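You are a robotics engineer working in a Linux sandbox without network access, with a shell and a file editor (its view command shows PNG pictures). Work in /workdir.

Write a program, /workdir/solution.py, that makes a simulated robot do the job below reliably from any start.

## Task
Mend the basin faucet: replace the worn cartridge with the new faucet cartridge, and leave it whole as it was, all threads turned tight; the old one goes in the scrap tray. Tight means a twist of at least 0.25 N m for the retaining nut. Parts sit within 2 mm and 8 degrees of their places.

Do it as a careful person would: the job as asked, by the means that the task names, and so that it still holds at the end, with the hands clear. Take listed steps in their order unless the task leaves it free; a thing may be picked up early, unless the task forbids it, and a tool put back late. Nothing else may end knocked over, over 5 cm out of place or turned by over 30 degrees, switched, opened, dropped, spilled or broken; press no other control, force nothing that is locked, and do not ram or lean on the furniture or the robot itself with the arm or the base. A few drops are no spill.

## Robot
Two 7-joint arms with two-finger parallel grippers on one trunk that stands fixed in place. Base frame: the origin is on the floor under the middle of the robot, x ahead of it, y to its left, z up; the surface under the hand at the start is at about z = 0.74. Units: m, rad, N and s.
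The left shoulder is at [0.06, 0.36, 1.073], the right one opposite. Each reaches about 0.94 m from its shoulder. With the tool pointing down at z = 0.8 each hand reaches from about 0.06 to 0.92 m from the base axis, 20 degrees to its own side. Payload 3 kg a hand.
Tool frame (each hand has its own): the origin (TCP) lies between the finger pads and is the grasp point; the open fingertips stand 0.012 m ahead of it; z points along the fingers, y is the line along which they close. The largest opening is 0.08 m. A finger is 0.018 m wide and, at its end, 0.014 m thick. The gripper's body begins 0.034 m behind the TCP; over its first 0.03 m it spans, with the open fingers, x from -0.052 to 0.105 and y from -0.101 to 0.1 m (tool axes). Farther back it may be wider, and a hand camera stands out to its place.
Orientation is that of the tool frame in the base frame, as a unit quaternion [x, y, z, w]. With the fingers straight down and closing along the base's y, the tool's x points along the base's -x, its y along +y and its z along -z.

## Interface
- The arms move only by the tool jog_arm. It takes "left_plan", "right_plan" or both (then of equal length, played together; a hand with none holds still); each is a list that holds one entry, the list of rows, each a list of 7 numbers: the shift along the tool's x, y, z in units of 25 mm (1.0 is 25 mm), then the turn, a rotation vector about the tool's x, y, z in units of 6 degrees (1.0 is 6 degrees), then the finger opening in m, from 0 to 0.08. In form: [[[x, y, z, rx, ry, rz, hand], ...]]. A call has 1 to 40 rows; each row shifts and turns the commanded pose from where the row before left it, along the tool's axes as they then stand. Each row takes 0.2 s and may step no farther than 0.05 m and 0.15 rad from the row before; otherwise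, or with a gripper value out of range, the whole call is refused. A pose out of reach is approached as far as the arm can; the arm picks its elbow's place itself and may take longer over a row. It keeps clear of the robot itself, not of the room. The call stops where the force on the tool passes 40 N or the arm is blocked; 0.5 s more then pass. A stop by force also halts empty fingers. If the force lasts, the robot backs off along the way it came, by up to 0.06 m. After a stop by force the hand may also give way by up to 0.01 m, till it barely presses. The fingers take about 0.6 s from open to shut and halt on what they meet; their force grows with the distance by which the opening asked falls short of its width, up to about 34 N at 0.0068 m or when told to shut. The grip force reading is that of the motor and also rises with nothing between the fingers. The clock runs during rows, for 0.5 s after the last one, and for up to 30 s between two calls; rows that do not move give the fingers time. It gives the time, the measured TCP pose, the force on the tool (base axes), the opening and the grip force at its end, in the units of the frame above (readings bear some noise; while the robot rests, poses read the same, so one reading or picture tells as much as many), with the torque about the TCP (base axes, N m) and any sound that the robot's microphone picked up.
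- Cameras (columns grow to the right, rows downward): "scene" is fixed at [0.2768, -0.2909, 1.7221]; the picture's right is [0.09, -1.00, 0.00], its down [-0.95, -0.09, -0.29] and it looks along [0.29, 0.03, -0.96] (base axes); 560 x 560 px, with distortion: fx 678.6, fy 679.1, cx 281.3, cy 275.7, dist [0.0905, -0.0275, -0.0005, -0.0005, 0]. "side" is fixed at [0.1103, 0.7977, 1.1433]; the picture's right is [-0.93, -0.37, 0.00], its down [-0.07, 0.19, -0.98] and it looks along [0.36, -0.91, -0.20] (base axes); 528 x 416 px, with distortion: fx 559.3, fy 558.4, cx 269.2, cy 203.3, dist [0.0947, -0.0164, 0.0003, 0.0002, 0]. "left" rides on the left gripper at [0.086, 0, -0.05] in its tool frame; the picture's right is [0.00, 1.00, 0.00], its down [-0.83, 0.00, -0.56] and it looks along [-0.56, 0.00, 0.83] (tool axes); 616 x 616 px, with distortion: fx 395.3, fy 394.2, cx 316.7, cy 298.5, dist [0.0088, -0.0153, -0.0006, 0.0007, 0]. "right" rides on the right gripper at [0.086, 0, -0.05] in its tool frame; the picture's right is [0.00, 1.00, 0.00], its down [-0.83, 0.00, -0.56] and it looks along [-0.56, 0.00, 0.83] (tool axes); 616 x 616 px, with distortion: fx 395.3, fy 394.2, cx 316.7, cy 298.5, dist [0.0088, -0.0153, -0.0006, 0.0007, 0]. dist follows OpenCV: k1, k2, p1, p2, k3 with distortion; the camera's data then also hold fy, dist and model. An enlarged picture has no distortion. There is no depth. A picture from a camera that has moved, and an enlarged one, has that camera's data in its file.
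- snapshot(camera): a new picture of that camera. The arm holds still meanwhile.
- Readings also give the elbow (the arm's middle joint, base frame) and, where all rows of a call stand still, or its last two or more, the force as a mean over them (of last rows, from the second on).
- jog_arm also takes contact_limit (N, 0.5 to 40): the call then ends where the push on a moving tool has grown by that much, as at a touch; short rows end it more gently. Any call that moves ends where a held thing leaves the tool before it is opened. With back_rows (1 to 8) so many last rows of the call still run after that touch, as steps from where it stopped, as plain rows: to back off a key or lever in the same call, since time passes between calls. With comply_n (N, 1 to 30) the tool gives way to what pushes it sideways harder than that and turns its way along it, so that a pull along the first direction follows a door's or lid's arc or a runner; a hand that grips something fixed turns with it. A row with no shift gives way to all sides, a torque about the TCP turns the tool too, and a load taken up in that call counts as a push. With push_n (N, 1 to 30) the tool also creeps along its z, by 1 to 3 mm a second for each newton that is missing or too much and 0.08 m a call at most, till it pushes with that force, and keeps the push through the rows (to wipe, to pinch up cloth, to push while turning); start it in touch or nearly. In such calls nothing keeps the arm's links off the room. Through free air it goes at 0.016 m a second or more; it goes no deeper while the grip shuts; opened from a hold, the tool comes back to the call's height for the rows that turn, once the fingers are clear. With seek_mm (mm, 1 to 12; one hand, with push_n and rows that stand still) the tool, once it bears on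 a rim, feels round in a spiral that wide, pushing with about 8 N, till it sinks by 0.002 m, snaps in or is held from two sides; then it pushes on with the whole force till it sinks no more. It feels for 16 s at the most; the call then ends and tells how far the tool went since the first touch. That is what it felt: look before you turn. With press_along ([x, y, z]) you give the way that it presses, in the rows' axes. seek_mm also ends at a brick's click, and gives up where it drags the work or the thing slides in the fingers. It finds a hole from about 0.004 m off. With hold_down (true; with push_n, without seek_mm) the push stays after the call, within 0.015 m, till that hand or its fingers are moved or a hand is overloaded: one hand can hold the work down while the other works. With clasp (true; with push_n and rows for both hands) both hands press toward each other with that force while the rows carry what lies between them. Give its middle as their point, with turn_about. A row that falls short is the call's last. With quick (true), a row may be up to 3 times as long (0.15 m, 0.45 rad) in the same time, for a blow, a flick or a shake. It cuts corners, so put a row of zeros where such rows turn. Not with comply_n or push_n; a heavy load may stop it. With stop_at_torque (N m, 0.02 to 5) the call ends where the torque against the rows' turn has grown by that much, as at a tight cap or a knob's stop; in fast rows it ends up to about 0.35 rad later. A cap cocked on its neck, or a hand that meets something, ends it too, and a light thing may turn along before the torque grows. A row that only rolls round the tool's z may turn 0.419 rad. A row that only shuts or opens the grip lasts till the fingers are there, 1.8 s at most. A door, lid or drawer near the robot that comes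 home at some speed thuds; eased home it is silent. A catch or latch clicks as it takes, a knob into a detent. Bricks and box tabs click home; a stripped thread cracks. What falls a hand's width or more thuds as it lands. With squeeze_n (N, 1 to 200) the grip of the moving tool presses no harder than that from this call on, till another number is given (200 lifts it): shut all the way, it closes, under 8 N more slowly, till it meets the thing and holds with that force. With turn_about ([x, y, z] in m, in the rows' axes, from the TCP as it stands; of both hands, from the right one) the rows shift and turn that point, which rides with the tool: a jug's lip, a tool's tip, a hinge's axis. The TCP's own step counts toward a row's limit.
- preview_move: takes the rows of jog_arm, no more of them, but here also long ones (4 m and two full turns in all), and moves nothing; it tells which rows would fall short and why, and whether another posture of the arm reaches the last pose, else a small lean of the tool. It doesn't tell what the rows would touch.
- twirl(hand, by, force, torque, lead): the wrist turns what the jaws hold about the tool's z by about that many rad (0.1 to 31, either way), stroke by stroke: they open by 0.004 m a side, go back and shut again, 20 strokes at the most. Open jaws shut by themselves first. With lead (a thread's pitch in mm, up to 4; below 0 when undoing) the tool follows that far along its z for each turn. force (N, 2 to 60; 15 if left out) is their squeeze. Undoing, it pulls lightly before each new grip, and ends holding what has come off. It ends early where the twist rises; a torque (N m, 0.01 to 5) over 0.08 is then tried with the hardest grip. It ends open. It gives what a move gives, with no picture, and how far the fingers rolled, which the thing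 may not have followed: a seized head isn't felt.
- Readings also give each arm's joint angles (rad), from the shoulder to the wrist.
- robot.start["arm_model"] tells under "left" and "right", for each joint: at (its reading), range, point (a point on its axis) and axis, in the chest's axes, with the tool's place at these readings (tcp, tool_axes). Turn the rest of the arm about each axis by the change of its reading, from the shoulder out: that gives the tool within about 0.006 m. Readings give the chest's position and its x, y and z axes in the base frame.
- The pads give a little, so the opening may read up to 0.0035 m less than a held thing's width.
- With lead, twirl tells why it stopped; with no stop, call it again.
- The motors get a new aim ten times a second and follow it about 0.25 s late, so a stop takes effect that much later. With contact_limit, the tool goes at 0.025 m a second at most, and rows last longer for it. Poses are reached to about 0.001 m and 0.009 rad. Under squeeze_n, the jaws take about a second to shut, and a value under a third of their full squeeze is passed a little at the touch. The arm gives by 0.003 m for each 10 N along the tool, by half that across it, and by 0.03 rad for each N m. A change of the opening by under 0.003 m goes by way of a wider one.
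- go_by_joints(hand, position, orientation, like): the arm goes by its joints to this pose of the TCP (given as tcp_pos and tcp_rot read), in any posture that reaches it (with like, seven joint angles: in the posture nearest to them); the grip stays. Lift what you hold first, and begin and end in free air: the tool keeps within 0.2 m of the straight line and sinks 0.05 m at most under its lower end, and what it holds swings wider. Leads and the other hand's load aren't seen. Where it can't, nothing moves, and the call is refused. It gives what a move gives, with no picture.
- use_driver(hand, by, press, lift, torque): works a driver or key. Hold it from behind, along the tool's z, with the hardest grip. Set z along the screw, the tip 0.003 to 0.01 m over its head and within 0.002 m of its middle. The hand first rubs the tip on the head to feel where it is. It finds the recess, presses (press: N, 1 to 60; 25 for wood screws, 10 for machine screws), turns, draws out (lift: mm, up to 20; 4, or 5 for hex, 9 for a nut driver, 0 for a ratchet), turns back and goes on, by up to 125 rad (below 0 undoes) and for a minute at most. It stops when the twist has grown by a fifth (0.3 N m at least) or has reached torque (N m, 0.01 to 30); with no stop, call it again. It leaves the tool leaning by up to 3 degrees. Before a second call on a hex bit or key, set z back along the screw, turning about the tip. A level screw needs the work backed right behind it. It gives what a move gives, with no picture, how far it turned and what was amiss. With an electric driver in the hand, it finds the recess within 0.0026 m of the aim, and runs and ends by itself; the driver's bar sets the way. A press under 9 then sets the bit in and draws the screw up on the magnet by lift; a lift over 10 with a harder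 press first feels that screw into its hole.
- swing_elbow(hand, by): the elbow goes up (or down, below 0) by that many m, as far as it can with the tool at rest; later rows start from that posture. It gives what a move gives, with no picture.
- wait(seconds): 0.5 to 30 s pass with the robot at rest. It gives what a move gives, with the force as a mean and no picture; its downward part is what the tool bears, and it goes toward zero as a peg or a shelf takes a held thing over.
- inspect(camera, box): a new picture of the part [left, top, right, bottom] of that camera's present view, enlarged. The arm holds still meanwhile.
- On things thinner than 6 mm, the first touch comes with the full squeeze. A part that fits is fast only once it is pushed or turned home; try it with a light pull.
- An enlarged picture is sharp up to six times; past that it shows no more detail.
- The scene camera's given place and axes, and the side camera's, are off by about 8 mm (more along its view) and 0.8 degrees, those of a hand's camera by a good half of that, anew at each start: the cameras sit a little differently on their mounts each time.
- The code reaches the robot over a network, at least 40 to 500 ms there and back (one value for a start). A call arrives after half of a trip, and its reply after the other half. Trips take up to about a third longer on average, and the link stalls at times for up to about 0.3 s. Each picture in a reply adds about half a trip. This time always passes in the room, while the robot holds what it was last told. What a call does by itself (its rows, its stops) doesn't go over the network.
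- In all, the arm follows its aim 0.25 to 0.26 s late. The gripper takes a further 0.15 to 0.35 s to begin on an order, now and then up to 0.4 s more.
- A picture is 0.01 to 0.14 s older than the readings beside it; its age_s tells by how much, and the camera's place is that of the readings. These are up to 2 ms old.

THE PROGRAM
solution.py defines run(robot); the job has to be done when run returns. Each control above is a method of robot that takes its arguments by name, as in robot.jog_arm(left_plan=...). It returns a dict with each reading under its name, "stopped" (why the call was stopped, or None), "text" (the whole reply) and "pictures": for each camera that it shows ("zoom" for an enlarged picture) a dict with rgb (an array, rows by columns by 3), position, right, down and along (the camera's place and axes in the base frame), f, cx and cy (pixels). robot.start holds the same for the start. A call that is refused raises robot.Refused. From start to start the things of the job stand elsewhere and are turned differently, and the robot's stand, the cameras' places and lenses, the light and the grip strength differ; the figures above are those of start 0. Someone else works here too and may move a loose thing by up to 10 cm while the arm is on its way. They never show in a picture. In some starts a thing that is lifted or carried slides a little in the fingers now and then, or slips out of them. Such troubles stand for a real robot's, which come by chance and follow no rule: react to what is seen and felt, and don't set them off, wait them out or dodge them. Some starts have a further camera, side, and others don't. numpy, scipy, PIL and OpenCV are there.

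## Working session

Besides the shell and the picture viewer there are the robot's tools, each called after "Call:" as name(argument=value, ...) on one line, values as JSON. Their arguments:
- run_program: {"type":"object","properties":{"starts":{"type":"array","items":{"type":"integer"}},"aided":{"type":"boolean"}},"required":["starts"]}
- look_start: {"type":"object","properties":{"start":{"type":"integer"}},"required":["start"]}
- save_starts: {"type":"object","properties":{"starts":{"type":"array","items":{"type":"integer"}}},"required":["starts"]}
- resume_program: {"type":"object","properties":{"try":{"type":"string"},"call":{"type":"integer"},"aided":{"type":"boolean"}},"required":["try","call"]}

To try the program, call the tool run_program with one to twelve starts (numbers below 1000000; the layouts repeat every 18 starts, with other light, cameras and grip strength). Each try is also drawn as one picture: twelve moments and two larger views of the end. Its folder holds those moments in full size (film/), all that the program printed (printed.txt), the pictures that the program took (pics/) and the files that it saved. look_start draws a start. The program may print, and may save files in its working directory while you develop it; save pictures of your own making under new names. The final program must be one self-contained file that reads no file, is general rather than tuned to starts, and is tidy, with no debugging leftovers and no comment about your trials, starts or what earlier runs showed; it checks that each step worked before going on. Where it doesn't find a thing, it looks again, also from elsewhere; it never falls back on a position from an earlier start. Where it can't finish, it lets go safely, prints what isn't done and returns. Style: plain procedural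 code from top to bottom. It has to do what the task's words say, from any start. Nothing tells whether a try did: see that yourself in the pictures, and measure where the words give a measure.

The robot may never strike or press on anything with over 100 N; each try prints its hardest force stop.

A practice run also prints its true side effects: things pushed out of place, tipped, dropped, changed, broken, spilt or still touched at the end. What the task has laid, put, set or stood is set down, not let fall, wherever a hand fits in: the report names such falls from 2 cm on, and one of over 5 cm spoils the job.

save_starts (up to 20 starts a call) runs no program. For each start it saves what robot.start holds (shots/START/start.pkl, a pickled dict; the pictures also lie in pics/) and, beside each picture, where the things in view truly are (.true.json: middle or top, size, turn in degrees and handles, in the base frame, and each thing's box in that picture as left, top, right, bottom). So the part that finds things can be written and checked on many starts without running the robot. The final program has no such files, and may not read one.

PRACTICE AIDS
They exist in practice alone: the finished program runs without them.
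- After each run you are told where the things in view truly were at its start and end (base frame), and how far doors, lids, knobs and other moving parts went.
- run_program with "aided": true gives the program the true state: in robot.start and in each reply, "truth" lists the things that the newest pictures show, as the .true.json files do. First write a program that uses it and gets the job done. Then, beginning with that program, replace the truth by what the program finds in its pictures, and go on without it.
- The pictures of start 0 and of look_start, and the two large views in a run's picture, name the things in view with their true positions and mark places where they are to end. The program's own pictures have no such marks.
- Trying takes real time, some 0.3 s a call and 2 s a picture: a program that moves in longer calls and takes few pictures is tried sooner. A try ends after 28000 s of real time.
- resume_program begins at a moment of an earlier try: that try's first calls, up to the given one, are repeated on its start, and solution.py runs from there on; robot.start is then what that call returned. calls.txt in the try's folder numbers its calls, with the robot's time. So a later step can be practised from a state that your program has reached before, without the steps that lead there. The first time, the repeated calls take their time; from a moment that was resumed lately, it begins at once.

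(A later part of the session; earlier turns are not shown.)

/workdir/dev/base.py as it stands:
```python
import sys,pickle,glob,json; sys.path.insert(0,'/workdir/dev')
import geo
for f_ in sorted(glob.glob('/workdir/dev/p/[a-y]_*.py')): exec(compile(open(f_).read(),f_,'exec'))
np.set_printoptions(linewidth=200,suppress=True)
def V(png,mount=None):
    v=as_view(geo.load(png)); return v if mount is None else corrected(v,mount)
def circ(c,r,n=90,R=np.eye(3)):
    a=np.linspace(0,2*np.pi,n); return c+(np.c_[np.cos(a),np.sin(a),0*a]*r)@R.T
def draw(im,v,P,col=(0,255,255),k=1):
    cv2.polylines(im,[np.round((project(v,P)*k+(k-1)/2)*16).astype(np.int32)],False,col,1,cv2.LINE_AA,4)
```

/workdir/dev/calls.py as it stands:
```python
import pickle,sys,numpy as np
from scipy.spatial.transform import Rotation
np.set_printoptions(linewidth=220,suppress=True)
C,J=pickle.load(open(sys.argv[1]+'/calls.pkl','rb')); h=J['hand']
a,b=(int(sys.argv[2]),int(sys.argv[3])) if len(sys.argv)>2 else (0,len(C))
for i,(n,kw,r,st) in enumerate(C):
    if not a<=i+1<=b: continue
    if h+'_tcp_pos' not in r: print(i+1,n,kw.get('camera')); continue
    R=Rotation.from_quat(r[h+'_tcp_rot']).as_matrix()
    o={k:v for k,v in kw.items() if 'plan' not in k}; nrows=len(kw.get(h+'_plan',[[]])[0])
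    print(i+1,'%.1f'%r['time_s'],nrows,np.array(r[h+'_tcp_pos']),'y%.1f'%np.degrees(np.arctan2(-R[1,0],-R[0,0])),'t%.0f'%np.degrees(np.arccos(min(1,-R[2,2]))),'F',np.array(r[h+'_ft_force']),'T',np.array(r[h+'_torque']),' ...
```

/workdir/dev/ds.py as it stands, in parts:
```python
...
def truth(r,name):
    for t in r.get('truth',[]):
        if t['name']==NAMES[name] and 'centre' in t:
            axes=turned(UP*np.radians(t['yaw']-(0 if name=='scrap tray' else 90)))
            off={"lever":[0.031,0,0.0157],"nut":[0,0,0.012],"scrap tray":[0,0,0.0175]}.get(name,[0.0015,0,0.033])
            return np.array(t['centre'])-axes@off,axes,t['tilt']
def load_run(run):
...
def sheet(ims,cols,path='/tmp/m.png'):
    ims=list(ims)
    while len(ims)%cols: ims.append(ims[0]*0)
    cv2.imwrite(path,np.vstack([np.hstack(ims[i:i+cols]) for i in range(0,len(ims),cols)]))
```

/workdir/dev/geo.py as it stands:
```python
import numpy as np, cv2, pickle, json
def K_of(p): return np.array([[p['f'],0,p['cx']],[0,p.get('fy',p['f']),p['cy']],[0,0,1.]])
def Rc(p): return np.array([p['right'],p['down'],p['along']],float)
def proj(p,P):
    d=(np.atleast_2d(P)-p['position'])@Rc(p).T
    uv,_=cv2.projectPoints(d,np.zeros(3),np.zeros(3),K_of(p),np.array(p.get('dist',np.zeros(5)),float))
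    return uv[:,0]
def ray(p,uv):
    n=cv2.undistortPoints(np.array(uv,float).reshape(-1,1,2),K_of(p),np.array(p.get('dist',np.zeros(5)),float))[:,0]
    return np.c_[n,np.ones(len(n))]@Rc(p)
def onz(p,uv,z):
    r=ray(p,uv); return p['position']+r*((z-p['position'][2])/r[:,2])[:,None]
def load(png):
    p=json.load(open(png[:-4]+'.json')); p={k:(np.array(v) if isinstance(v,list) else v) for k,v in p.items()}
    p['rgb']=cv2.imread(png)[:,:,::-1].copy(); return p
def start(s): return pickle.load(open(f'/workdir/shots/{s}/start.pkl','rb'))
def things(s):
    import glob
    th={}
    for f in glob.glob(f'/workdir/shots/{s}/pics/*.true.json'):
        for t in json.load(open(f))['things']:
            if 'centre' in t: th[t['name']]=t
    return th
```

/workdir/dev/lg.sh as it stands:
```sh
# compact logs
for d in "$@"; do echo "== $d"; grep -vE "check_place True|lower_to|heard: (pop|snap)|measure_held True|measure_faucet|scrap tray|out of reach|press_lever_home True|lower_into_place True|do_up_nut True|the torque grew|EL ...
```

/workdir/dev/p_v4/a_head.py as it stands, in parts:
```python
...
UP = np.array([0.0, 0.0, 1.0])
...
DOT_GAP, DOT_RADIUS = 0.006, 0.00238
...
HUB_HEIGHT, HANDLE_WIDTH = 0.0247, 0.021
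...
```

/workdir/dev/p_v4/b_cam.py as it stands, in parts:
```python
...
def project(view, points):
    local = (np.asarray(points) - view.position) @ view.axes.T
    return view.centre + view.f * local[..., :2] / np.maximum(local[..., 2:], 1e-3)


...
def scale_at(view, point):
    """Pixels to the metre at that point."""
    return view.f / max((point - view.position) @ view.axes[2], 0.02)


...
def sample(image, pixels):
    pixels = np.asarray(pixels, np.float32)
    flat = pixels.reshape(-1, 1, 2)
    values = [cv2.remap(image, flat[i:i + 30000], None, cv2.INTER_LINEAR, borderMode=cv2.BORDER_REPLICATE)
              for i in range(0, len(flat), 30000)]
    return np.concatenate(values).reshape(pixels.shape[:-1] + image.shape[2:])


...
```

View /workdir/runs/036_start207/film.png

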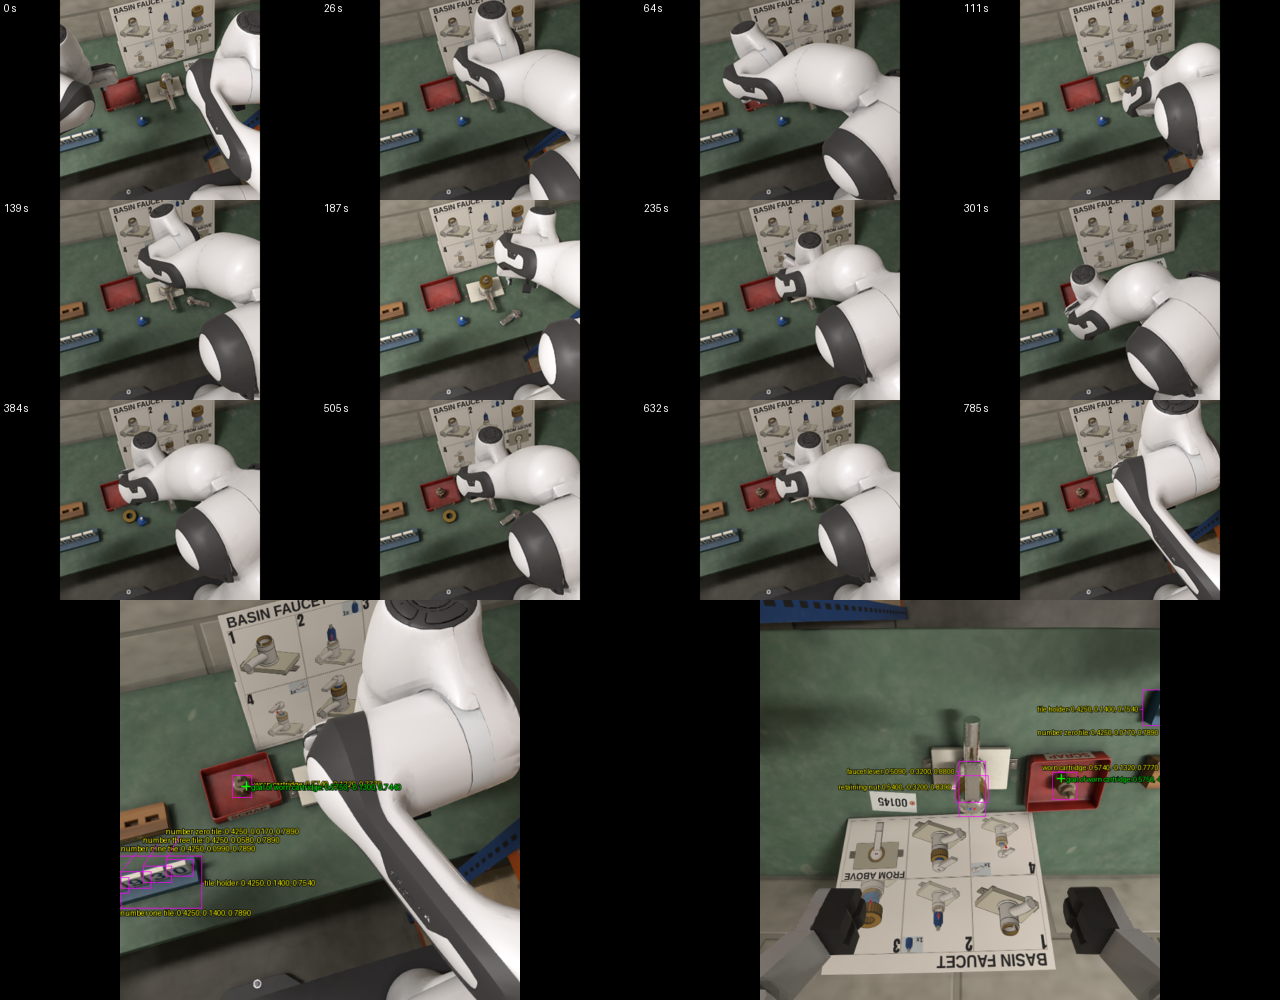

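```bash
cd /workdir && sh dev/lg.sh runs/036_start207; grep -B8 -A6 FORCE runs/036_start202/log.txt | cut -c1-200; sed -n '/#162/,/#200/p' runs/036_start200/log.txt | cut -c1-170; grep -B6 -A8 "lower_into_place False" runs/036_start208/log.txt | cut -c1-170; grep -B6 -A8 "check_place False" runs/036_start206/log.txt | cut -c1-170
```

```text
== runs/036_start207
#31 find new at [108.7 -131.9 0. ] y56 t0 ERR [-0.1 0.3 -0.1] y0.0 truetilt 0
#37 set_down [0.072 0.088 0.012] yaw 67 pitch 0
#41 measure_held False lever at [72.7 88.5 23.4] y67 t0 ERR [-0. 0.7 -1. ] y-0.0 truetilt 0 inhand [0. 0. 5.]
#52 find lever at [79.7 91.9 25.7] y65 t176 ERR [-3. -1.9 30.3] y2.3 truetilt 21
#53 grip yaw 65 pitch 0 way 0 cost 3.42
#61 set_down [0.136 0.089 0.021] yaw -73 pitch 0
#62 measure_held False lever at [134.7 88.5 44. ] y-73 t176 inhand [1. 0. -5.]
#76 find lever at [135.4 94.8 -0.2] y-69 t0 ERR [-0.7 -0.2 -0.6] y-0.2 truetilt 0
#76 bring DONE lever
#116 set_down [0.072 -0.176 0.018] yaw 17 pitch 0
#126 find nut at [72.9 -176. 0. ] y-101 t0 ERR [0.5 -0.3 -0.1] y-91.6 truetilt 0
#126 bring DONE nut
#136 set_down [-0.036 -0.19 0.067] yaw -3 pitch 0
#137 !! glide Slipped()
#145 find worn at [-9.4 -72.6 18. ] y-1 t0 ERR [-0.6 -0.5 -2.1] y-0.0 truetilt 0
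#146 grip yaw -1 pitch 0 way 0 cost 0.00
#154 take_loose FAILED
#158 find worn at [-9.5 -72.5 18. ] y-1 t0 ERR [-0.5 0.4 -2.1] y-0.0 truetilt 0
#159 grip yaw 89 pitch 0 way 0 cost 0.01
#167 set_down [-0.036 -0.191 0.069] yaw 87 pitch 0
#177 find worn at [-35.8 -188.3 4. ] y-3 t0 ERR [-0.3 0.2 -0.1] y0.0 truetilt 0
#177 bring DONE worn
#181 find new at [108.9 -131.9 0. ] y56 t0 ERR [-0.3 0.4 -0.1] y0.1 truetilt 0
#182 grip yaw 56 pitch 0 way 0 cost 0.01
#201 find_on_faucet True new at [-0.1 0.3 69.6] y-0 t0 ERR [0.2 -0.5 -0.5] y0.1 truetilt 0
#201 bring DONE new
#205 find nut at [73. -175.9 0. ] y-110 t0 ERR [0.4 -0.3 -0.1] y-100.7 truetilt 0
#206 grip yaw 10 pitch 0 way 0 cost 0.04
#208 check_place False nut at [73. -175.9 0. ] y-110 t0 ERR [52.4 -69.3 -0.1] y-99.7 truetilt 0
#208 take_loose FAILED
#222 find nut at [125.7 -245.3 0. ] y-179 t0 ERR [-0.3 -0. -0.1] y-168.6 truetilt 0
#223 grip yaw 31 pitch 0 way 0 cost 0.05
#282 find_on_faucet True nut at [-0.2 -0.3 86.9] y-0 t0 ERR [-0.2 0.1 -0.2] y31.1 truetilt 0
#282 bring DONE nut
#294 find lever at [135.6 94.8 -0.3] y-69 t0 ERR [-0.9 -0.3 -0.7] y-0.2 truetilt 0
#295 grip yaw -69 pitch 0 way 0 cost 0.10
#325 find_on_faucet True lever at [0.1 -0.2 124.5] y0 t0 ERR [-0.4 0. 0.1] y0.3 truetilt 0
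#325 bring DONE lever
#328 END
 348.6 #141 lower_into_place True
 356.1 #146 find_on_faucet True new cartridge at [-0.1  0.3 69.3] y0 t0 ERR [ 0.4 -0.4 -0.9] y0.4 truetilt 0
 356.1 #146 bring DONE new cartridge
 359.6 #150 find nut at [150.4  66.2   0. ] y-103 t0 ERR [-0.4 -0.8 -0.2] y-101.2 truetilt 0
 359.6 #151 choose_grip yaw 17 pitch 0 way 0 cost 0.05
 367.7 #153 check_place True nut at [150.   65.4   0. ] y-103 t0 ERR [ 0.  -0.1 -0.2] y-101.2 truetilt 0
 374.0 #158 check_place True nut at [150.   65.1   0. ] y-103 t0 ERR [ 0.   0.2 -0.2] y-101.2 truetilt 0
 390.2 #161 measure_held True nut at [  0.6   0.5 153.6] y-70 t0 ERR [ 0.1  0.3 -0.6] y-101.5 truetilt 0 inhand [-0.   0.2 17.8]
 400.7 #163 FORCE stopped in row 40 (right hand): the force on the tool passed its limit at 40 N (
 400.7 #163 lower_to nut at [-0.4 -0.7 91.5] y-70 t0 ERR [  1.1   1.5 -62.7] y-101.5 truetilt 0
 400.7 #163 lower_into_place True
 482.4 #194 stroke 99 : the torque grew by the amoun
 487.8 #197 stroke 2  the torque grew by the amount
 491.3 #199 do_up_nut True
 494.5 #202 find_on_faucet True nut at [-0.3  0.1 86.4] y0 t0 ERR [ 0.  -0.3 -0.8] y-11.6 truetilt 0
 345.0 #162 choose_grip yaw 102 pitch -29 way 1 cost 1.42
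 357.8 #164 check_place True nut at [147.4 -19.7   0. ] y-98 t0 ERR [-0.6  0.1 -0.1] y-11.3 truetilt 0
 367.1 #169 check_place True nut at [147.7 -19.4   0. ] y-98 t0 ERR [ 0.1 -0.2 -0.1] y-11.3 truetilt 0
 372.3 #171 lower_into_place False
 373.3 #173 choose_set_down [ 0.064 -0.136  0.017] yaw 5 pitch -29
 385.2 #175 measure_held True nut at [  62.9 -135.    48.4] y165 t0 ERR [ 0.3  0.  -0.7] y-10.8 truetilt 0 inhand [-8.7  0.  15.2]
 397.2 #182 find nut at [  64.5 -134.8    0. ] y178 t0 ERR [ 0.7 -0.1 -0.1] y1.8 truetilt 0
 397.2 #183 choose_grip yaw 8 pitch 0 way 0 cost 0.04
 404.7 #185 check_place True nut at [  64.8 -135.     0. ] y178 t0 ERR [ 0.5  0.  -0.1] y1.8 truetilt 0
 410.8 #190 check_place True nut at [  64.6 -134.5    0. ] y178 t0 ERR [ 0.7 -0.5 -0.1] y1.8 truetilt 0
 427.1 #194 measure_held True nut at [  0.9  -0.1 153.3] y-140 t0 ERR [-0.1  0.9  0.2] y2.2 truetilt 0 inhand [-0.8  0.3 18.1]
 436.8 #196 lower_to nut at [-0.1 -0.5 91.5] y-140 t0 ERR [  0.8   1.3 -61.6] y2.2 truetilt 0
 436.8 #196 lower_into_place True
 510.0 #227 stroke 96 : the torque grew by the amoun
 514.6 #230 stroke 2  the torque grew by the amount
 517.6 #232 do_up_nut True
 520.6 #235 find_on_faucet True nut at [-0.3 -0.3 86.6] y0 t0 ERR [ 0.1  0.1 -0.5] y160.8 truetilt 0
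 520.6 #235 bring DONE nut
 535.0 #246 find lever at [72.4 88.5 -0.1] y66 t0 ERR [ 0.3 -0.7 -0.5] y-0.6 truetilt 0
 535.0 #247 choose_grip yaw 65 pitch 0 way 0 cost 0.10
 538.5 #251 check_place True lever at [72.5 88.5 -0.1] y66 t0 ERR [ 0.2 -0.7 -0.5] y-0.6 truetilt 0
 544.6 #257 check_place True lever at [73.  88.4 -0.1] y66 t0 ERR [-0.2  0.3 -0.5] y0.2 truetilt 0
 559.1 #261 measure_held True lever at [  0.6   0.  154.1] y0 t0 ERR [ 0.2 -0.2 -0.3] y0.1 truetilt 0 inhand [-0.   0.1 14. ]
 565.6 #263 TEXT ['heard: snap']
 565.6 #263 lower_to lever at [ -0.   -0.3 124.3] y0 t0 ERR [  0.8   0.1 -30.1] y0.1 truetilt 0
 565.6 #263 lower_into_place True
 571.6 #266 press_lever_home True
 580.5 #274 find_on_faucet True lever at [ -0.2  -0.2 124. ] y0 t0 ERR [-0.1  0.  -0.4] y0.1 truetilt 0
 580.5 #274 bring DONE lever
 586.0 #276 END
 361.1 #147 bring DONE new cartridge
 364.6 #151 find nut at [112.  -87.4   0. ] y-139 t0 ERR [ 0.5  0.2 -0. ] y-67.3 truetilt 0
 364.6 #152 choose_grip yaw -39 pitch 0 way 0 cost 0.05
 373.4 #154 check_place True nut at [112.6 -87.3   0. ] y-139 t0 ERR [-0.1  0.1 -0. ] y-67.3 truetilt 0
 379.4 #158 check_place True nut at [111.9 -87.1   0. ] y-139 t0 ERR [ 0.7 -0.1 -0. ] y-67.3 truetilt 0
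 396.5 #162 measure_held True nut at [  1.1   0.8 142.4] y-50 t0 ERR [ 0.5  1.1 -0.6] y-68.0 truetilt 0 inhand [-0.5  0.5 28.6]
 396.5 #162 lower_into_place False
 398.6 #164 choose_set_down [ 0.113 -0.088  0.029] yaw -46 pitch 0
 418.2 #167 measure_held True nut at [112.5 -87.4  17.3] y-146 t1 ERR [ 0.  -0.8 -0.7] y-67.5 truetilt 0 inhand [-0.4 -0.4 28.4]
 431.1 #175 find nut at [112.2 -85.9   0. ] y-179 t0 ERR [ 0.4 -0.3 -0. ] y-100.7 truetilt 0
 431.1 #176 choose_grip yaw -39 pitch 0 way 0 cost 0.05
 439.8 #178 check_place True nut at [112.6 -85.9   0. ] y-179 t0 ERR [-0.1 -0.2 -0. ] y-100.7 truetilt 0
 446.1 #182 check_place True nut at [112.9 -85.2   0. ] y-179 t0 ERR [-0.4 -1.  -0. ] y-100.7 truetilt 0
 465.7 #187 measure_held True nut at [  1.    0.5 153.3] y-90 t0 ERR [-0.4  0.4  0.3] y-100.3 truetilt 0 inhand [ 0.3  0.7 18. ]
 476.3 #189 lower_to nut at [ 0.2 -0.4 91.4] y-90 t0 ERR [  0.4   1.3 -61.6] y-100.2 truetilt 0
  59.2 #31 find new cartridge at [165.3  36.9   0. ] y-132 t0 ERR [-0.1 -0.3 -0.1] y-0.3 truetilt 0
  75.2 #36 TEXT ['heard: pop']
  75.2 #37 choose_set_down [ 0.096 -0.088  0.012] yaw -56 pitch 0
 103.8 #41 measure_held True lever at [ 95.3 -87.9  25.1] y-56 t1 ERR [ 1.  -0.1  0.7] y0.3 truetilt 0 inhand [-0.2  0.5  4.3]
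 125.2 #53 find lever at [ 97.2 -84.8   2.5] y-57 t9 ERR [40.3 74.3  2.1] y-20.9 truetilt 0
 125.2 #54 choose_grip yaw -87 pitch 6 way 0 cost 0.38
 129.4 #57 check_place False lever at [ 97.2 -84.8   2.5] y-57 t9 ERR [40.3 74.3  2.1] y-20.9 truetilt 0
 129.4 #57 take_loose FAILED
 150.0 #71 find lever at [137.7 -10.7   0.3] y-36 t0 ERR [-0.5  0.3 -0.1] y0.2 truetilt 0
 150.0 #71 bring DONE lever
 226.0 #110 choose_set_down [ 0.096 -0.088  0.018] yaw -56 pitch 0
 243.4 #113 measure_held True nut at [ 95.9 -87.5  18. ] y-106 t0 ERR [ 0.7 -0.2  0.9] y-23.8 truetilt 0 inhand [-0.1  0.3 18. ]
 253.2 #120 find nut at [ 96.5 -87.6   0. ] y-106 t0 ERR [ 0.1 -0.2 -0.1] y-23.8 truetilt 0
 253.2 #120 bring DONE nut
 258.4 #124 find scrap tray at [ -34.8 -190.     0. ] y-87 t0 ERR [ 0.8 -0.1  0.4] y179.6 truetilt 0
```

```bash
cd /workdir && cat /tmp/v.py; python3 dev/calls.py runs/036_start207 36 56 | cut -c1-220; python3 dev/calls.py runs/036_start202 160 166 | cut -c1-260
```

```text
exec(open('/workdir/dev/ds.py').read())
import sys
ims=[]
for spec in sys.argv[2:]:
    run,i,name=spec.split(':')
    S,J=load_run('runs/'+run); s=[s for s in S if s.i==int(i)][0]
    job=job_of(J,s); it=part_of(job,name)
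    mask=shade(job,s.view,it.colour) if hasattr(it,'colour') else None
    t=truth(s.reply,name)
    pose=t[:2] if t else (it.position,it.axes)
    v=screened(job,s.view,it)
    im=show(s.view,mask,placed(it.solids,*pose))
    cs,_=cv2.findContours(v.hidden,cv2.RETR_LIST,cv2.CHAIN_APPROX_NONE); cv2.drawContours(im,cs,-1,(255,255,0),1)
    if mask is not None: print(spec,'agree',agreement(v,mask,it,pose),agreement(s.view,mask,it,pose),job.table_tint)
    ims.append(cv2.resize(im,(616,616)))
sheet(ims,int(sys.argv[1]))
36 81.9 6 [ 0.5384 -0.3205  0.8956] y-0.0 t0 F [-0.3 -0.5 -1.4] T [0.02 0.   0.01] w 0.0416 E [ 0.17 -0.36  1.38]  
37 preview_move None
38 99.0 0 [ 0.5401 -0.3199  0.8954] y-0.0 t0 F [ 0.4  0.3 -1.3] T [ 0.   -0.01 -0.03] w 0.0416 E [ 0.17 -0.35  1.38] {'hand': 'right', 'position': [0.5394896315929496, -0.32029487771398674, 0.8951115624335935], 'like': [
39 110.8 40 [ 0.4711 -0.4034  0.7898] y62.7 t0 F [ 0.3 -0.3 -1.6] T [ 0.03 -0.02 -0.03] w 0.0416 E [ 0.23 -0.37  1.35] {'contact_limit': 8} 
40 113.0 6 [ 0.4671 -0.4088  0.7683] y66.9 t0 F [-0.3 -0.4 -1.5] T [ 0.05  0.02 -0.01] w 0.0416 E [ 0.24 -0.38  1.34] {'contact_limit': 8} 
41 snapshot right
42 116.2 9 [ 0.4671 -0.4085  0.7526] y66.9 t0 F [ 0.  0. -1.] T [ 0.04 -0.03 -0.01] w 0.0416 E [ 0.26 -0.38  1.33] {'contact_limit': 4.0} 
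43 117.7 1 [ 0.4671 -0.4085  0.7523] y66.9 t0 F [-0.9  0.1 -1.2] T [-0.02  0.    0.  ] w 0.0636 E [ 0.26 -0.38  1.33]  
44 119.9 7 [ 0.4673 -0.4088  0.798 ] y66.9 t0 F [0.3 0.1 0.1] T [ 0.03 -0.01  0.03] w 0.0636 E [ 0.21 -0.38  1.36]  
45 123.5 14 [ 0.5192 -0.3697  0.9248] y37.2 t20 F [ 1.2  0.4 -0.1] T [ 0.05  0.   -0.04] w 0.0795 E [ 0.18 -0.36  1.38]  
46 snapshot right
47 snapshot right
48 inspect right
49 snapshot right
50 inspect right
51 snapshot right
52 inspect right
53 preview_move None
54 143.1 14 [ 0.4594 -0.4144  0.7974] y65.5 t0 F [-1.1 -0.6  0.1] T [-0.02  0.    0.04] w 0.0637 E [ 0.21 -0.38  1.36]  
55 snapshot right
56 144.7 1 [ 0.4598 -0.4135  0.7975] y65.5 t0 F [0.3 0.4 0.4] T [0.   0.01 0.  ] w 0.0637 E [ 0.21 -0.38  1.36]  
160 390.2 39 [ 0.6392 -0.3208  0.9112] y49.4 t0 F [ 0.  -0.3 -1. ] T [0.02 0.   0.03] w 0.0528 E [ 0.23 -0.36  1.35] {'contact_limit': 8} 
161 snapshot right
162 391.9 1 [ 0.6397 -0.3197  0.9117] y49.4 t0 F [-0.1 -0.1 -2.4] T [-0.03 -0.05  0.05] w 0.0528 E [ 0.23 -0.36  1.35]  
163 400.7 40 [ 0.6402 -0.3197  0.8491] y49.4 t0 F [-0.3 -0.8 -1.4] T [0.05 0.11 0.02] w 0.0525 E [ 0.27 -0.36  1.32] {'contact_limit': 3.5} stopped in row 40 (right hand): the force on the tool passed its limit
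164 404.0 13 [ 0.6405 -0.3206  0.8487] y-50.8 t0 F [ 0.5 -3.   4. ] T [-0.3   0.24  0.04] w 0.0521 E [ 0.26 -0.32  1.32] {'stop_at_torque': 0.5, 'push_n': 5} 
165 407.4 7 [ 0.6399 -0.3201  0.8463] y49.8 t0 F [-0.7  0.2  0.1] T [-0.01  0.04 -0.02] w 0.0661 E [ 0.27 -0.37  1.32]  
166 408.4 1 [ 0.6398 -0.3199  0.8474] y49.4 t0 F [-0.3  0.3  0.1] T [ 0.02 -0.02  0.04] w 0.0661 E [ 0.27 -0.36  1.32]  
```

```bash
cd /workdir && cat dev/ds.py; cat > /tmp/raw.py <<'E'
exec(open('/workdir/dev/ds.py').read())
import sys
ims=[]
for spec in sys.argv[2:]:
    run,i=spec.split(':')
    S,J=load_run('runs/'+run); s=[s for s in S if s.i==int(i)][0]
    ims.append(cv2.resize(s.view.rgb,(616,616)))
sheet(ims,int(sys.argv[1]))
E
python3 /tmp/raw.py 3 036_start207:41 036_start207:46 036_start207:48 036_start207:50 036_start207:52 036_start201:41
```

```text
exec(open('/workdir/dev/base.py').read())
NAMES={"lever":"faucet lever","nut":"retaining nut","new cartridge":"faucet cartridge","worn cartridge":"worn cartridge","scrap tray":"scrap tray"}
def truth(r,name):
    for t in r.get('truth',[]):
        if t['name']==NAMES[name] and 'centre' in t:
            axes=turned(UP*np.radians(t['yaw']-(0 if name=='scrap tray' else 90)))
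            off={"lever":[0.031,0,0.0157],"nut":[0,0,0.012],"scrap tray":[0,0,0.0175]}.get(name,[0.0015,0,0.033])
            return np.array(t['centre'])-axes@off,axes,t['tilt']
def load_run(run):
    C,J=pickle.load(open(run+'/calls.pkl','rb')); out=[]
    for i,(n,kw,r,st) in enumerate(C):
        for c,p in (r.get('pictures') or {}).items():
            if n in('snapshot','inspect'):
                p=dict(p); p['rgb']=cv2.imdecode(p['rgb'],1); v=as_view(p)
                if kw.get('camera')==J['hand']: v=corrected(v,J['mount'])
                out.append(SimpleNamespace(i=i+1,cam=kw.get('camera'),kind=n,view=v,reply=r,state=st))
    return out,J
def job_of(J,s):
    job=SimpleNamespace(**J); fa=J['faucet']; make_things(job); job.faucet=fa; job.last=s.state['last']; job.held=None
    job.robot=SimpleNamespace(snapshot=lambda camera:None)
    half = reading(job, "grip_width") / 2
    fingers = [block((-x, x), (side * (half + inner), side * (half + outer)), zs) for side in (-1, 1)
               for x, inner, outer, zs in ((0.0105, 0, 0.017, (-0.034, 0.0135)), (0.016, 0.005, 0.045, (-0.05, -0.008)))]
    s.view.hidden = shadow(s.view,placed(fingers, *tool_pose(job)))
    for it in job.parts+[job.tray]: it.position,it.axes=s.state['things'][it.name]
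    job.held=part_of(job,s.state['held']) if s.state['held'] else None; job.in_hand=s.state['in_hand']
    return job
def part_of(job,name): return [p for p in job.parts+[job.tray] if p.name==name][0]
def show(view,mask,solids,screens=(),k=1):
    im=view.rgb[:,:,::-1].copy(); im=np.uint8(255*(im/255.)**0.7)
    if mask is not None:
        cs,_=cv2.findContours(np.uint8(mask>0.5),cv2.RETR_LIST,cv2.CHAIN_APPROX_NONE); cv2.drawContours(im,cs,-1,(255,0,255),1)
    for sol,col in ((solids,(0,255,255)),(screens,(255,255,0))):
        for q in sol: cv2.polylines(im,[cv2.convexHull(np.int32(project(view,q)*16))],True,col,1,cv2.LINE_AA,4)
    return im
def sheet(ims,cols,path='/tmp/m.png'):
    ims=list(ims)
    while len(ims)%cols: ims.append(ims[0]*0)
    cv2.imwrite(path,np.vstack([np.hstack(ims[i:i+cols]) for i in range(0,len(ims),cols)]))
```

View /tmp/m.png

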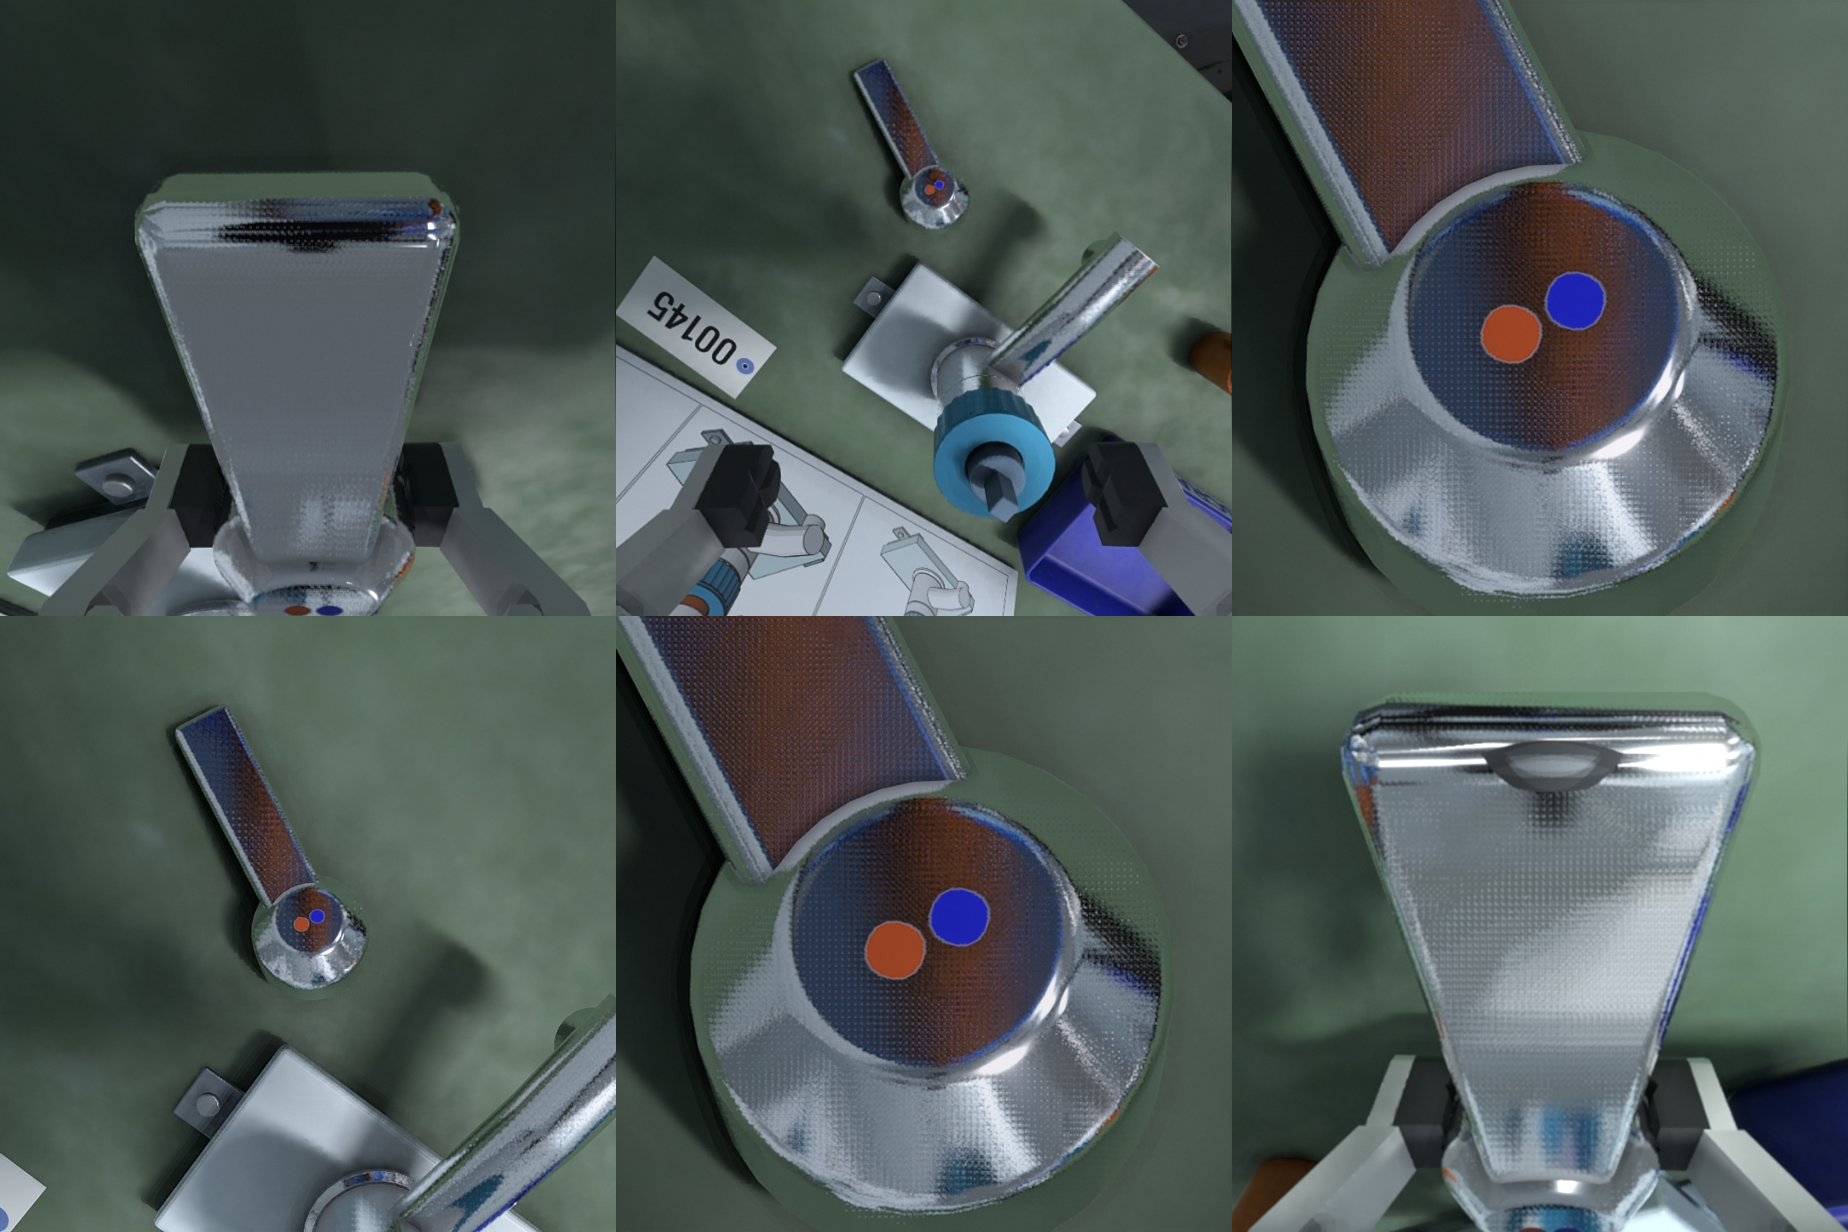

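```bash
cd /workdir && sed -i 's/ims.append(cv2.resize(s.view.rgb,(616,616)))/ims.append(cv2.resize(s.view.rgb[:,:,::-1],(616,616)))/' /tmp/raw.py && cat dev/base.py dev/ed.py && cat > /tmp/dots_set.py <<'E'
# collect views with the lever's true dots
exec(open('/workdir/dev/ds.py').read())
import glob
out=[]
for run in sorted(glob.glob('runs/03[0-6]_*')):
    try: S,J=load_run(run)
    except Exception as e: print(run,e); continue
    for s in S:
        if s.cam!=J['hand'] or s.state is None: continue
        t=truth(s.reply,'lever')
        if not t: continue
        top=t[0]+HUB_HEIGHT*UP
        px=project(s.view,top)
        if not ((px>10)&(px<np.array(s.view.rgb.shape[1::-1])-10)).all(): continue
        out.append((run,s.i,s.kind,cv2.imencode('.png',s.view.rgb)[1],{k:v for k,v in vars(s.view).items() if k!='rgb'},t))
print(len(out))
pickle.dump(out,open('/tmp/dots.pkl','wb'))
E
python3 /tmp/dots_set.py; du -sh runs /tmp/dots.pkl; df -h /workdir | tail -1
```

```text
import sys,pickle,glob,json; sys.path.insert(0,'/workdir/dev')
import geo
for f_ in sorted(glob.glob('/workdir/dev/p/[a-y]_*.py')): exec(compile(open(f_).read(),f_,'exec'))
np.set_printoptions(linewidth=200,suppress=True)
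def V(png,mount=None):
    v=as_view(geo.load(png)); return v if mount is None else corrected(v,mount)
def circ(c,r,n=90,R=np.eye(3)):
    a=np.linspace(0,2*np.pi,n); return c+(np.c_[np.cos(a),np.sin(a),0*a]*r)@R.T
def draw(im,v,P,col=(0,255,255),k=1):
    cv2.polylines(im,[np.round((project(v,P)*k+(k-1)/2)*16).astype(np.int32)],False,col,1,cv2.LINE_AA,4)
import re
def sub(path, old, new, count=1):
    path='/workdir/dev/p/'+path
    s=open(path).read()
    assert old in s, (path, old[:60])
    open(path,'w').write(s.replace(old,new,count))
def cut(path, name, new=""):
    path='/workdir/dev/p/'+path
    s=open(path).read()
    m=re.search(r'^def %s\(.*?(?=^def |^# ------|\Z)'%name, s, re.S|re.M)
    assert m, name
    new=new.strip("\n")+"\n" if new else ""
    tail = "\n\n" if m.end()<len(s) and new else ""
    out=s[:m.start()]+new+tail+s[m.end():]
    open(path,'w').write(out.rstrip("\n")+"\n")
runs/030_start0 [Errno 2] No such file or directory: 'runs/030_start0/calls.pkl'
664
3.1G	runs
296M	/tmp/dots.pkl
/dev/vda        252G  4.8G   77G   6% /
```

```bash
cd /workdir && cat > /tmp/dots_t.py <<'E'
exec(open('/workdir/dev/ds.py').read())
old_dot_pairs=dot_pairs
def new_pairs(view, scale):
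    logs = np.log(view.rgb.astype(np.float32) + 12)
    radius = DOT_RADIUS * scale
    size = 2 * int(radius) + 3
    found = []
    for tint in (logs[..., 0] - logs[..., 1], logs[..., 2] - (logs[..., 0] + logs[..., 1]) / 2):
        blob = cv2.GaussianBlur(tint, (0, 0), 0.55 * radius) - cv2.GaussianBlur(tint, (0, 0), 1.6 * radius)
        rows, columns = np.nonzero((blob == cv2.dilate(blob, np.ones((size, size)))) & (blob > 0.04))
        found.append((tint, np.c_[columns, rows][np.argsort(-blob[rows, columns])[:300]]))
    (red, reds), (blue, blues) = found
    gaps = np.linalg.norm(reds[:, None] - blues[None], axis=2) / (DOT_GAP * scale)
    ring = np.exp(1j * np.linspace(0, 2 * np.pi, 24, endpoint=False))
    smooth = cv2.GaussianBlur(logs,(0,0),max(0.12*radius,0.3))
    out=[]
    for i, j in zip(*np.nonzero((gaps > 0.45) & (gaps < 1.6))):
        one, other = complex(*reds[i]), complex(*blues[j])
        cr,cb=smooth[reds[i][1],reds[i][0]],smooth[blues[j][1],blues[j][0]]
        options=[];o2=[]
        for squash in (0.85, 0.5):
            around = (one + other) / 2 + (other - one) * (1.3 * ring.real + squash * 1j * ring.imag)
            P=np.c_[around.real, around.imag]
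            grounds = [sample(tint, P) for tint in (red, blue)]
            contrast = min(red[reds[i][1], reds[i][0]] - np.percentile(grounds[0], 90),
                           blue[blues[j][1], blues[j][0]] - np.percentile(grounds[1], 90))
            options.append(contrast - np.std(grounds, axis=1).sum())
            g=sample(smooth,P)
            o2.append([np.percentile(np.linalg.norm(g-c,axis=1),10) for c in (cr,cb)])
        out.append((reds[i],blues[j],max(options),max(o2,key=min),cr-cb))
    return out
if __name__=="__main__":
    D=pickle.load(open('/tmp/dots.pkl','rb')); R=[]
    for run,i,kind,png,vv,t in D:
        v=SimpleNamespace(rgb=cv2.imdecode(png,1),**vv)
        top=t[0]+HUB_HEIGHT*UP; sc=scale_at(v,top); px=project(v,top)
        for r,b,c,c2,diff in new_pairs(v,sc):
            err=np.linalg.norm((r+b)/2-px)/sc
            R.append((run,i,kind,t[2],DOT_RADIUS*sc,err,c,c2,diff))
    pickle.dump(R,open('/tmp/dots_r.pkl','wb'))
E
time python3 /tmp/dots_t.py; cat > /tmp/dots_s.py <<'E'
import pickle,numpy as np
np.set_printoptions(linewidth=200,suppress=True,precision=2)
R=pickle.load(open('/tmp/dots_r.pkl','rb'))
for lo,hi in ((0,3.5),(3.5,6),(6,15),(15,200)):
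    T=[r for r in R if lo<r[4]<=hi and r[5]<0.002 and r[3]<5]; F=[r for r in R if lo<r[4]<=hi and r[5]>0.015]
    print(lo,hi,len(T),len(F))
    if T:
        print(' true old',np.percentile([r[6] for r in T],[0,2,5,20,50]),'new',np.percentile([min(r[7]) for r in T],[0,2,5,20,50]))
        print(np.percentile([r[8] for r in T],[0,2,50,98,100],axis=0).T)
    if F:
        print(' false old',np.percentile([r[6] for r in F],[50,90,99,100]),'new',np.percentile([min(r[7]) for r in F],[50,90,99,100]), sum(r[6]>0.08 for r in F))
for r in R:
    if '207' in r[0] and r[1] in (46,47,48,52) and r[5]<0.02: print(r)
E
python3 /tmp/dots_s.py
```

```text
0 3.5 32 11444
 true old [0.49 0.65 0.76 0.79 0.85] new [0.56 0.62 0.66 0.72 0.8 ]
[[ 0.81  0.83  0.99  1.16  1.19]
 [-0.49 -0.47 -0.29 -0.17 -0.17]
 [-1.28 -1.26 -0.99 -0.81 -0.79]]
 false old [-0.4  -0.15 -0.02  0.62] new [0.07 0.22 0.43 1.78] 67
3.5 6 175 29351
 true old [-0.33  0.48  0.57  0.81  0.89] new [0.05 0.52 0.69 0.78 1.06]
[[ 0.24  0.72  1.1   1.38  1.42]
 [-0.58 -0.54 -0.38 -0.15  0.31]
 [-1.45 -1.41 -1.11 -0.62 -0.28]]
 false old [-0.42 -0.17  0.03  0.83] new [0.08 0.24 0.47 1.75] 193
6 15 209 9622
 true old [0.25 0.47 0.59 0.74 0.88] new [0.31 0.68 0.72 0.82 1.09]
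[[ 0.45  0.88  1.1   1.42  1.43]
 [-0.61 -0.6  -0.36 -0.17 -0.04]
 [-1.51 -1.49 -1.1  -0.8  -0.41]]
 false old [-0.36 -0.11  0.1   0.98] new [0.1  0.31 0.59 1.72] 114
15 200 136 618
 true old [0.48 0.51 0.57 0.73 0.88] new [0.67 0.69 0.74 0.81 0.87]
[[ 0.59  0.91  1.09  1.38  1.42]
 [-0.65 -0.62 -0.36 -0.2  -0.2 ]
 [-1.55 -1.5  -1.08 -0.83 -0.68]]
 false old [-0.29 -0.07  0.31  0.51] new [0.11 0.39 0.62 0.72] 19
('runs/036_start207', 46, 'snapshot', 21, np.float64(4.013449065523896), np.float64(0.006494139014753956), np.float32(0.24846447), [np.float32(0.92460066), np.float32(0.79647493)], array([ 1.33, -0.54, -1.41], dtype=float32))
('runs/036_start207', 46, 'snapshot', 21, np.float64(4.013449065523896), np.float64(0.01081843003856648), np.float32(-0.18095362), [np.float32(1.1777415), np.float32(0.25126576)], array([ 1.55, -0.12, -0.66], dtype=float32))
('runs/036_start207', 46, 'snapshot', 21, np.float64(4.013449065523896), np.float64(0.006028744101691414), np.float32(-0.46936768), [np.float32(1.146366), np.float32(0.16485481)], array([ 1.24, -0.3 , -0.81], dtype=float32))
('runs/036_start207', 46, 'snapshot', 21, np.float64(4.013449065523896), np.float64(0.014563888765030262), np.float32(-0.22536764), [np.float32(0.33305442), np.float32(0.40339327)], array([ 1.  ,  0.4 , -0.14], dtype=float32))
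('runs/036_start207', 46, 'snapshot', 21, np.float64(4.013449065523896), np.float64(0.008240422581604002), np.float32(-0.4289483), [np.float32(0.11433888), np.float32(0.9823137)], array([ 0.57, -0.21, -1.17], dtype=float32))
('runs/036_start207', 46, 'snapshot', 21, np.float64(4.013449065523896), np.float64(0.017460844941580105), np.float32(-0.9487215), [np.float32(0.2792875), np.float32(0.5917531)], array([ 0.81,  0.27, -0.26], dtype=float32))
('runs/036_start207', 46, 'snapshot', 21, np.float64(4.013449065523896), np.float64(0.010131882865402035), np.float32(-0.38767552), [np.float32(0.20827931), np.float32(0.750668)], array([ 0.47, -0.29, -1.23], dtype=float32))
('runs/036_start207', 46, 'snapshot', 21, np.float64(4.013449065523896), np.float64(0.013070507551334022), np.float32(-0.39873216), [np.float32(0.31227866), np.float32(0.47398227)], array([ 0.68,  0.13, -0.48], dtype=float32))
('runs/036_start207', 46, 'snapshot', 21, np.float64(4.013449065523896), np.float64(0.017394524839311587), np.float32(-0.2956897), [np.float32(0.35663083), np.float32(0.26536363)], array([ 0.44,  0.09, -0.44], dtype=float32))
('runs/036_start207', 46, 'snapshot', 21, np.float64(4.013449065523896), np.float64(0.005664697695014471), np.float32(-0.41892043), [np.float32(0.3047753), np.float32(0.24065784)], array([ 0.67,  0.24, -0.17], dtype=float32))
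('runs/036_start207', 47, 'snapshot', 21, np.float64(4.011803217740934), np.float64(0.006472535494271319), np.float32(0.2592225), [np.float32(0.91846794), np.float32(0.7932933)], array([ 1.37, -0.52, -1.38], dtype=float32))
('runs/036_start207', 47, 'snapshot', 21, np.float64(4.011803217740934), np.float64(0.010798906809463384), np.float32(-0.17194143), [np.float32(1.163845), np.float32(0.2615664)], array([ 1.56, -0.1 , -0.64], dtype=float32))
('runs/036_start207', 47, 'snapshot', 21, np.float64(4.011803217740934), np.float64(0.006009723082674834), np.float32(-0.44110832), [np.float32(1.1318008), np.float32(0.17677185)], array([ 1.28, -0.26, -0.79], dtype=float32))
('runs/036_start207', 47, 'snapshot', 21, np.float64(4.011803217740934), np.float64(0.014546572689805668), np.float32(-0.21255219), [np.float32(0.33329406), np.float32(0.43825704)], array([ 1.1 ,  0.5 , -0.08], dtype=float32))
('runs/036_start207', 47, 'snapshot', 21, np.float64(4.011803217740934), np.float64(0.008041475615216492), np.float32(-0.494866), [np.float32(0.1280581), np.float32(0.98591447)], array([ 0.6 , -0.19, -1.16], dtype=float32))
('runs/036_start207', 47, 'snapshot', 21, np.float64(4.011803217740934), np.float64(0.010115647420144414), np.float32(-0.42252028), [np.float32(0.237213), np.float32(0.8204787)], array([ 0.49, -0.28, -1.2 ], dtype=float32))
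('runs/036_start207', 47, 'snapshot', 21, np.float64(4.011803217740934), np.float64(0.013052281114410712), np.float32(-0.4051982), [np.float32(0.29035342), np.float32(0.48420143)], array([ 0.68,  0.15, -0.45], dtype=float32))
('runs/036_start207', 47, 'snapshot', 21, np.float64(4.011803217740934), np.float64(0.01738240045123107), np.float32(-0.30654967), [np.float32(0.33673272), np.float32(0.24982469)], array([ 0.42,  0.1 , -0.4 ], dtype=float32))
('runs/036_start207', 47, 'snapshot', 21, np.float64(4.011803217740934), np.float64(0.017437583891916443), np.float32(-0.78737706), [np.float32(0.3195813), np.float32(0.46513018)], array([ 0.74,  0.26, -0.23], dtype=float32))
('runs/036_start207', 47, 'snapshot', 21, np.float64(4.011803217740934), np.float64(0.007879624768236278), np.float32(-0.53107667), [np.float32(0.32237178), np.float32(0.3621264)], array([ 0.59,  0.15, -0.39], dtype=float32))
('runs/036_start207', 47, 'snapshot', 21, np.float64(4.011803217740934), np.float64(0.005661880564472643), np.float32(-0.46863735), [np.float32(0.27082857), np.float32(0.25537968)], array([ 0.68,  0.28, -0.19], dtype=float32))
('runs/036_start207', 48, 'inspect', 21, np.float64(27.4432378507105), np.float64(0.006104209829096907), np.float32(0.07256341), [np.float32(0.9051868), np.float32(0.74153674)], array([ 1.34, -0.54, -1.42], dtype=float32))
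('runs/036_start207', 48, 'inspect', 21, np.float64(27.4432378507105), np.float64(0.010654994644067309), np.float32(-0.48909715), [np.float32(1.1731158), np.float32(0.17126098)], array([ 1.42, -0.23, -0.78], dtype=float32))
('runs/036_start207', 48, 'inspect', 21, np.float64(27.4432378507105), np.float64(0.005674925901883494), np.float32(-0.85282844), [np.float32(0.8978335), np.float32(0.15861525)], array([ 1.26, -0.3 , -0.83], dtype=float32))
('runs/036_start207', 48, 'inspect', 21, np.float64(27.4432378507105), np.float64(0.017224295515819783), np.float32(-1.6603214), [np.float32(0.26757076), np.float32(0.5352629)], array([ 0.79,  0.27, -0.25], dtype=float32))
('runs/036_start207', 48, 'inspect', 21, np.float64(27.4432378507105), np.float64(0.014392125704182019), np.float32(-0.47006518), [np.float32(0.48758826), np.float32(0.32127315)], array([ 0.86,  0.19, -0.5 ], dtype=float32))
('runs/036_start207', 48, 'inspect', 21, np.float64(27.4432378507105), np.float64(0.00790854443111809), np.float32(-0.47781688), [np.float32(0.082790315), np.float32(0.863806)], array([ 0.59, -0.17, -1.12], dtype=float32))
('runs/036_start207', 48, 'inspect', 21, np.float64(27.4432378507105), np.float64(0.0171190118119788), np.float32(-0.1266481), [np.float32(0.079841115), np.float32(0.2857048)], array([-0.11, -0.2 , -0.31], dtype=float32))
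('runs/036_start207', 52, 'inspect', 21, np.float64(27.4432378507105), np.float64(0.0060608653031978665), np.float32(0.018985033), [np.float32(0.9085376), np.float32(0.74228424)], array([ 1.33, -0.55, -1.42], dtype=float32))
('runs/036_start207', 52, 'inspect', 21, np.float64(27.4432378507105), np.float64(0.010603214849975347), np.float32(-0.3683989), [np.float32(1.1617622), np.float32(0.18780322)], array([ 1.44, -0.22, -0.77], dtype=float32))
('runs/036_start207', 52, 'inspect', 21, np.float64(27.4432378507105), np.float64(0.0056369556761268185), np.float32(-0.8149501), [np.float32(0.86937326), np.float32(0.15179498)], array([ 1.26, -0.31, -0.84], dtype=float32))
('runs/036_start207', 52, 'inspect', 21, np.float64(27.4432378507105), np.float64(0.01722216754658339), np.float32(-1.2247214), [np.float32(0.27898872), np.float32(0.5415667)], array([ 0.81,  0.28, -0.24], dtype=float32))
('runs/036_start207', 52, 'inspect', 21, np.float64(27.4432378507105), np.float64(0.01437729070666916), np.float32(-0.47502404), [np.float32(0.48404175), np.float32(0.3475748)], array([ 0.88,  0.22, -0.48], dtype=float32))
('runs/036_start207', 52, 'inspect', 21, np.float64(27.4432378507105), np.float64(0.00796762676712357), np.float32(-0.4633728), [np.float32(0.082431674), np.float32(0.84203285)], array([ 0.58, -0.17, -1.12], dtype=float32))
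('runs/036_start207', 52, 'inspect', 21, np.float64(27.4432378507105), np.float64(0.010084992958638642), np.float32(-0.6418272), [np.float32(0.25151497), np.float32(0.7039113)], array([ 0.42, -0.31, -1.18], dtype=float32))
('runs/036_start207', 52, 'inspect', 21, np.float64(27.4432378507105), np.float64(0.01331454322265307), np.float32(-0.7058659), [np.float32(0.31596738), np.float32(0.4277793)], array([ 0.52,  0.02, -0.53], dtype=float32))
('runs/036_start207', 52, 'inspect', 21, np.float64(27.4432378507105), np.float64(0.01761051682952701), np.float32(-0.4543814), [np.float32(0.26187593), np.float32(0.16658853)], array([ 0.15, -0.1 , -0.51], dtype=float32))
('runs/036_start207', 52, 'inspect', 21, np.float64(27.4432378507105), np.float64(0.0171243608060775), np.float32(-0.1203915), [np.float32(0.09444423), np.float32(0.29969034)], array([-0.12, -0.2 , -0.31], dtype=float32))
('runs/036_start207', 52, 'inspect', 21, np.float64(27.4432378507105), np.float64(0.005554154658869785), np.float32(-1.1717792), [np.float32(0.41372538), np.float32(0.2504535)], array([ 0.62,  0.19, -0.28], dtype=float32))
real	3m3.804s
user	2m54.664s
sys	0m7.121s
```

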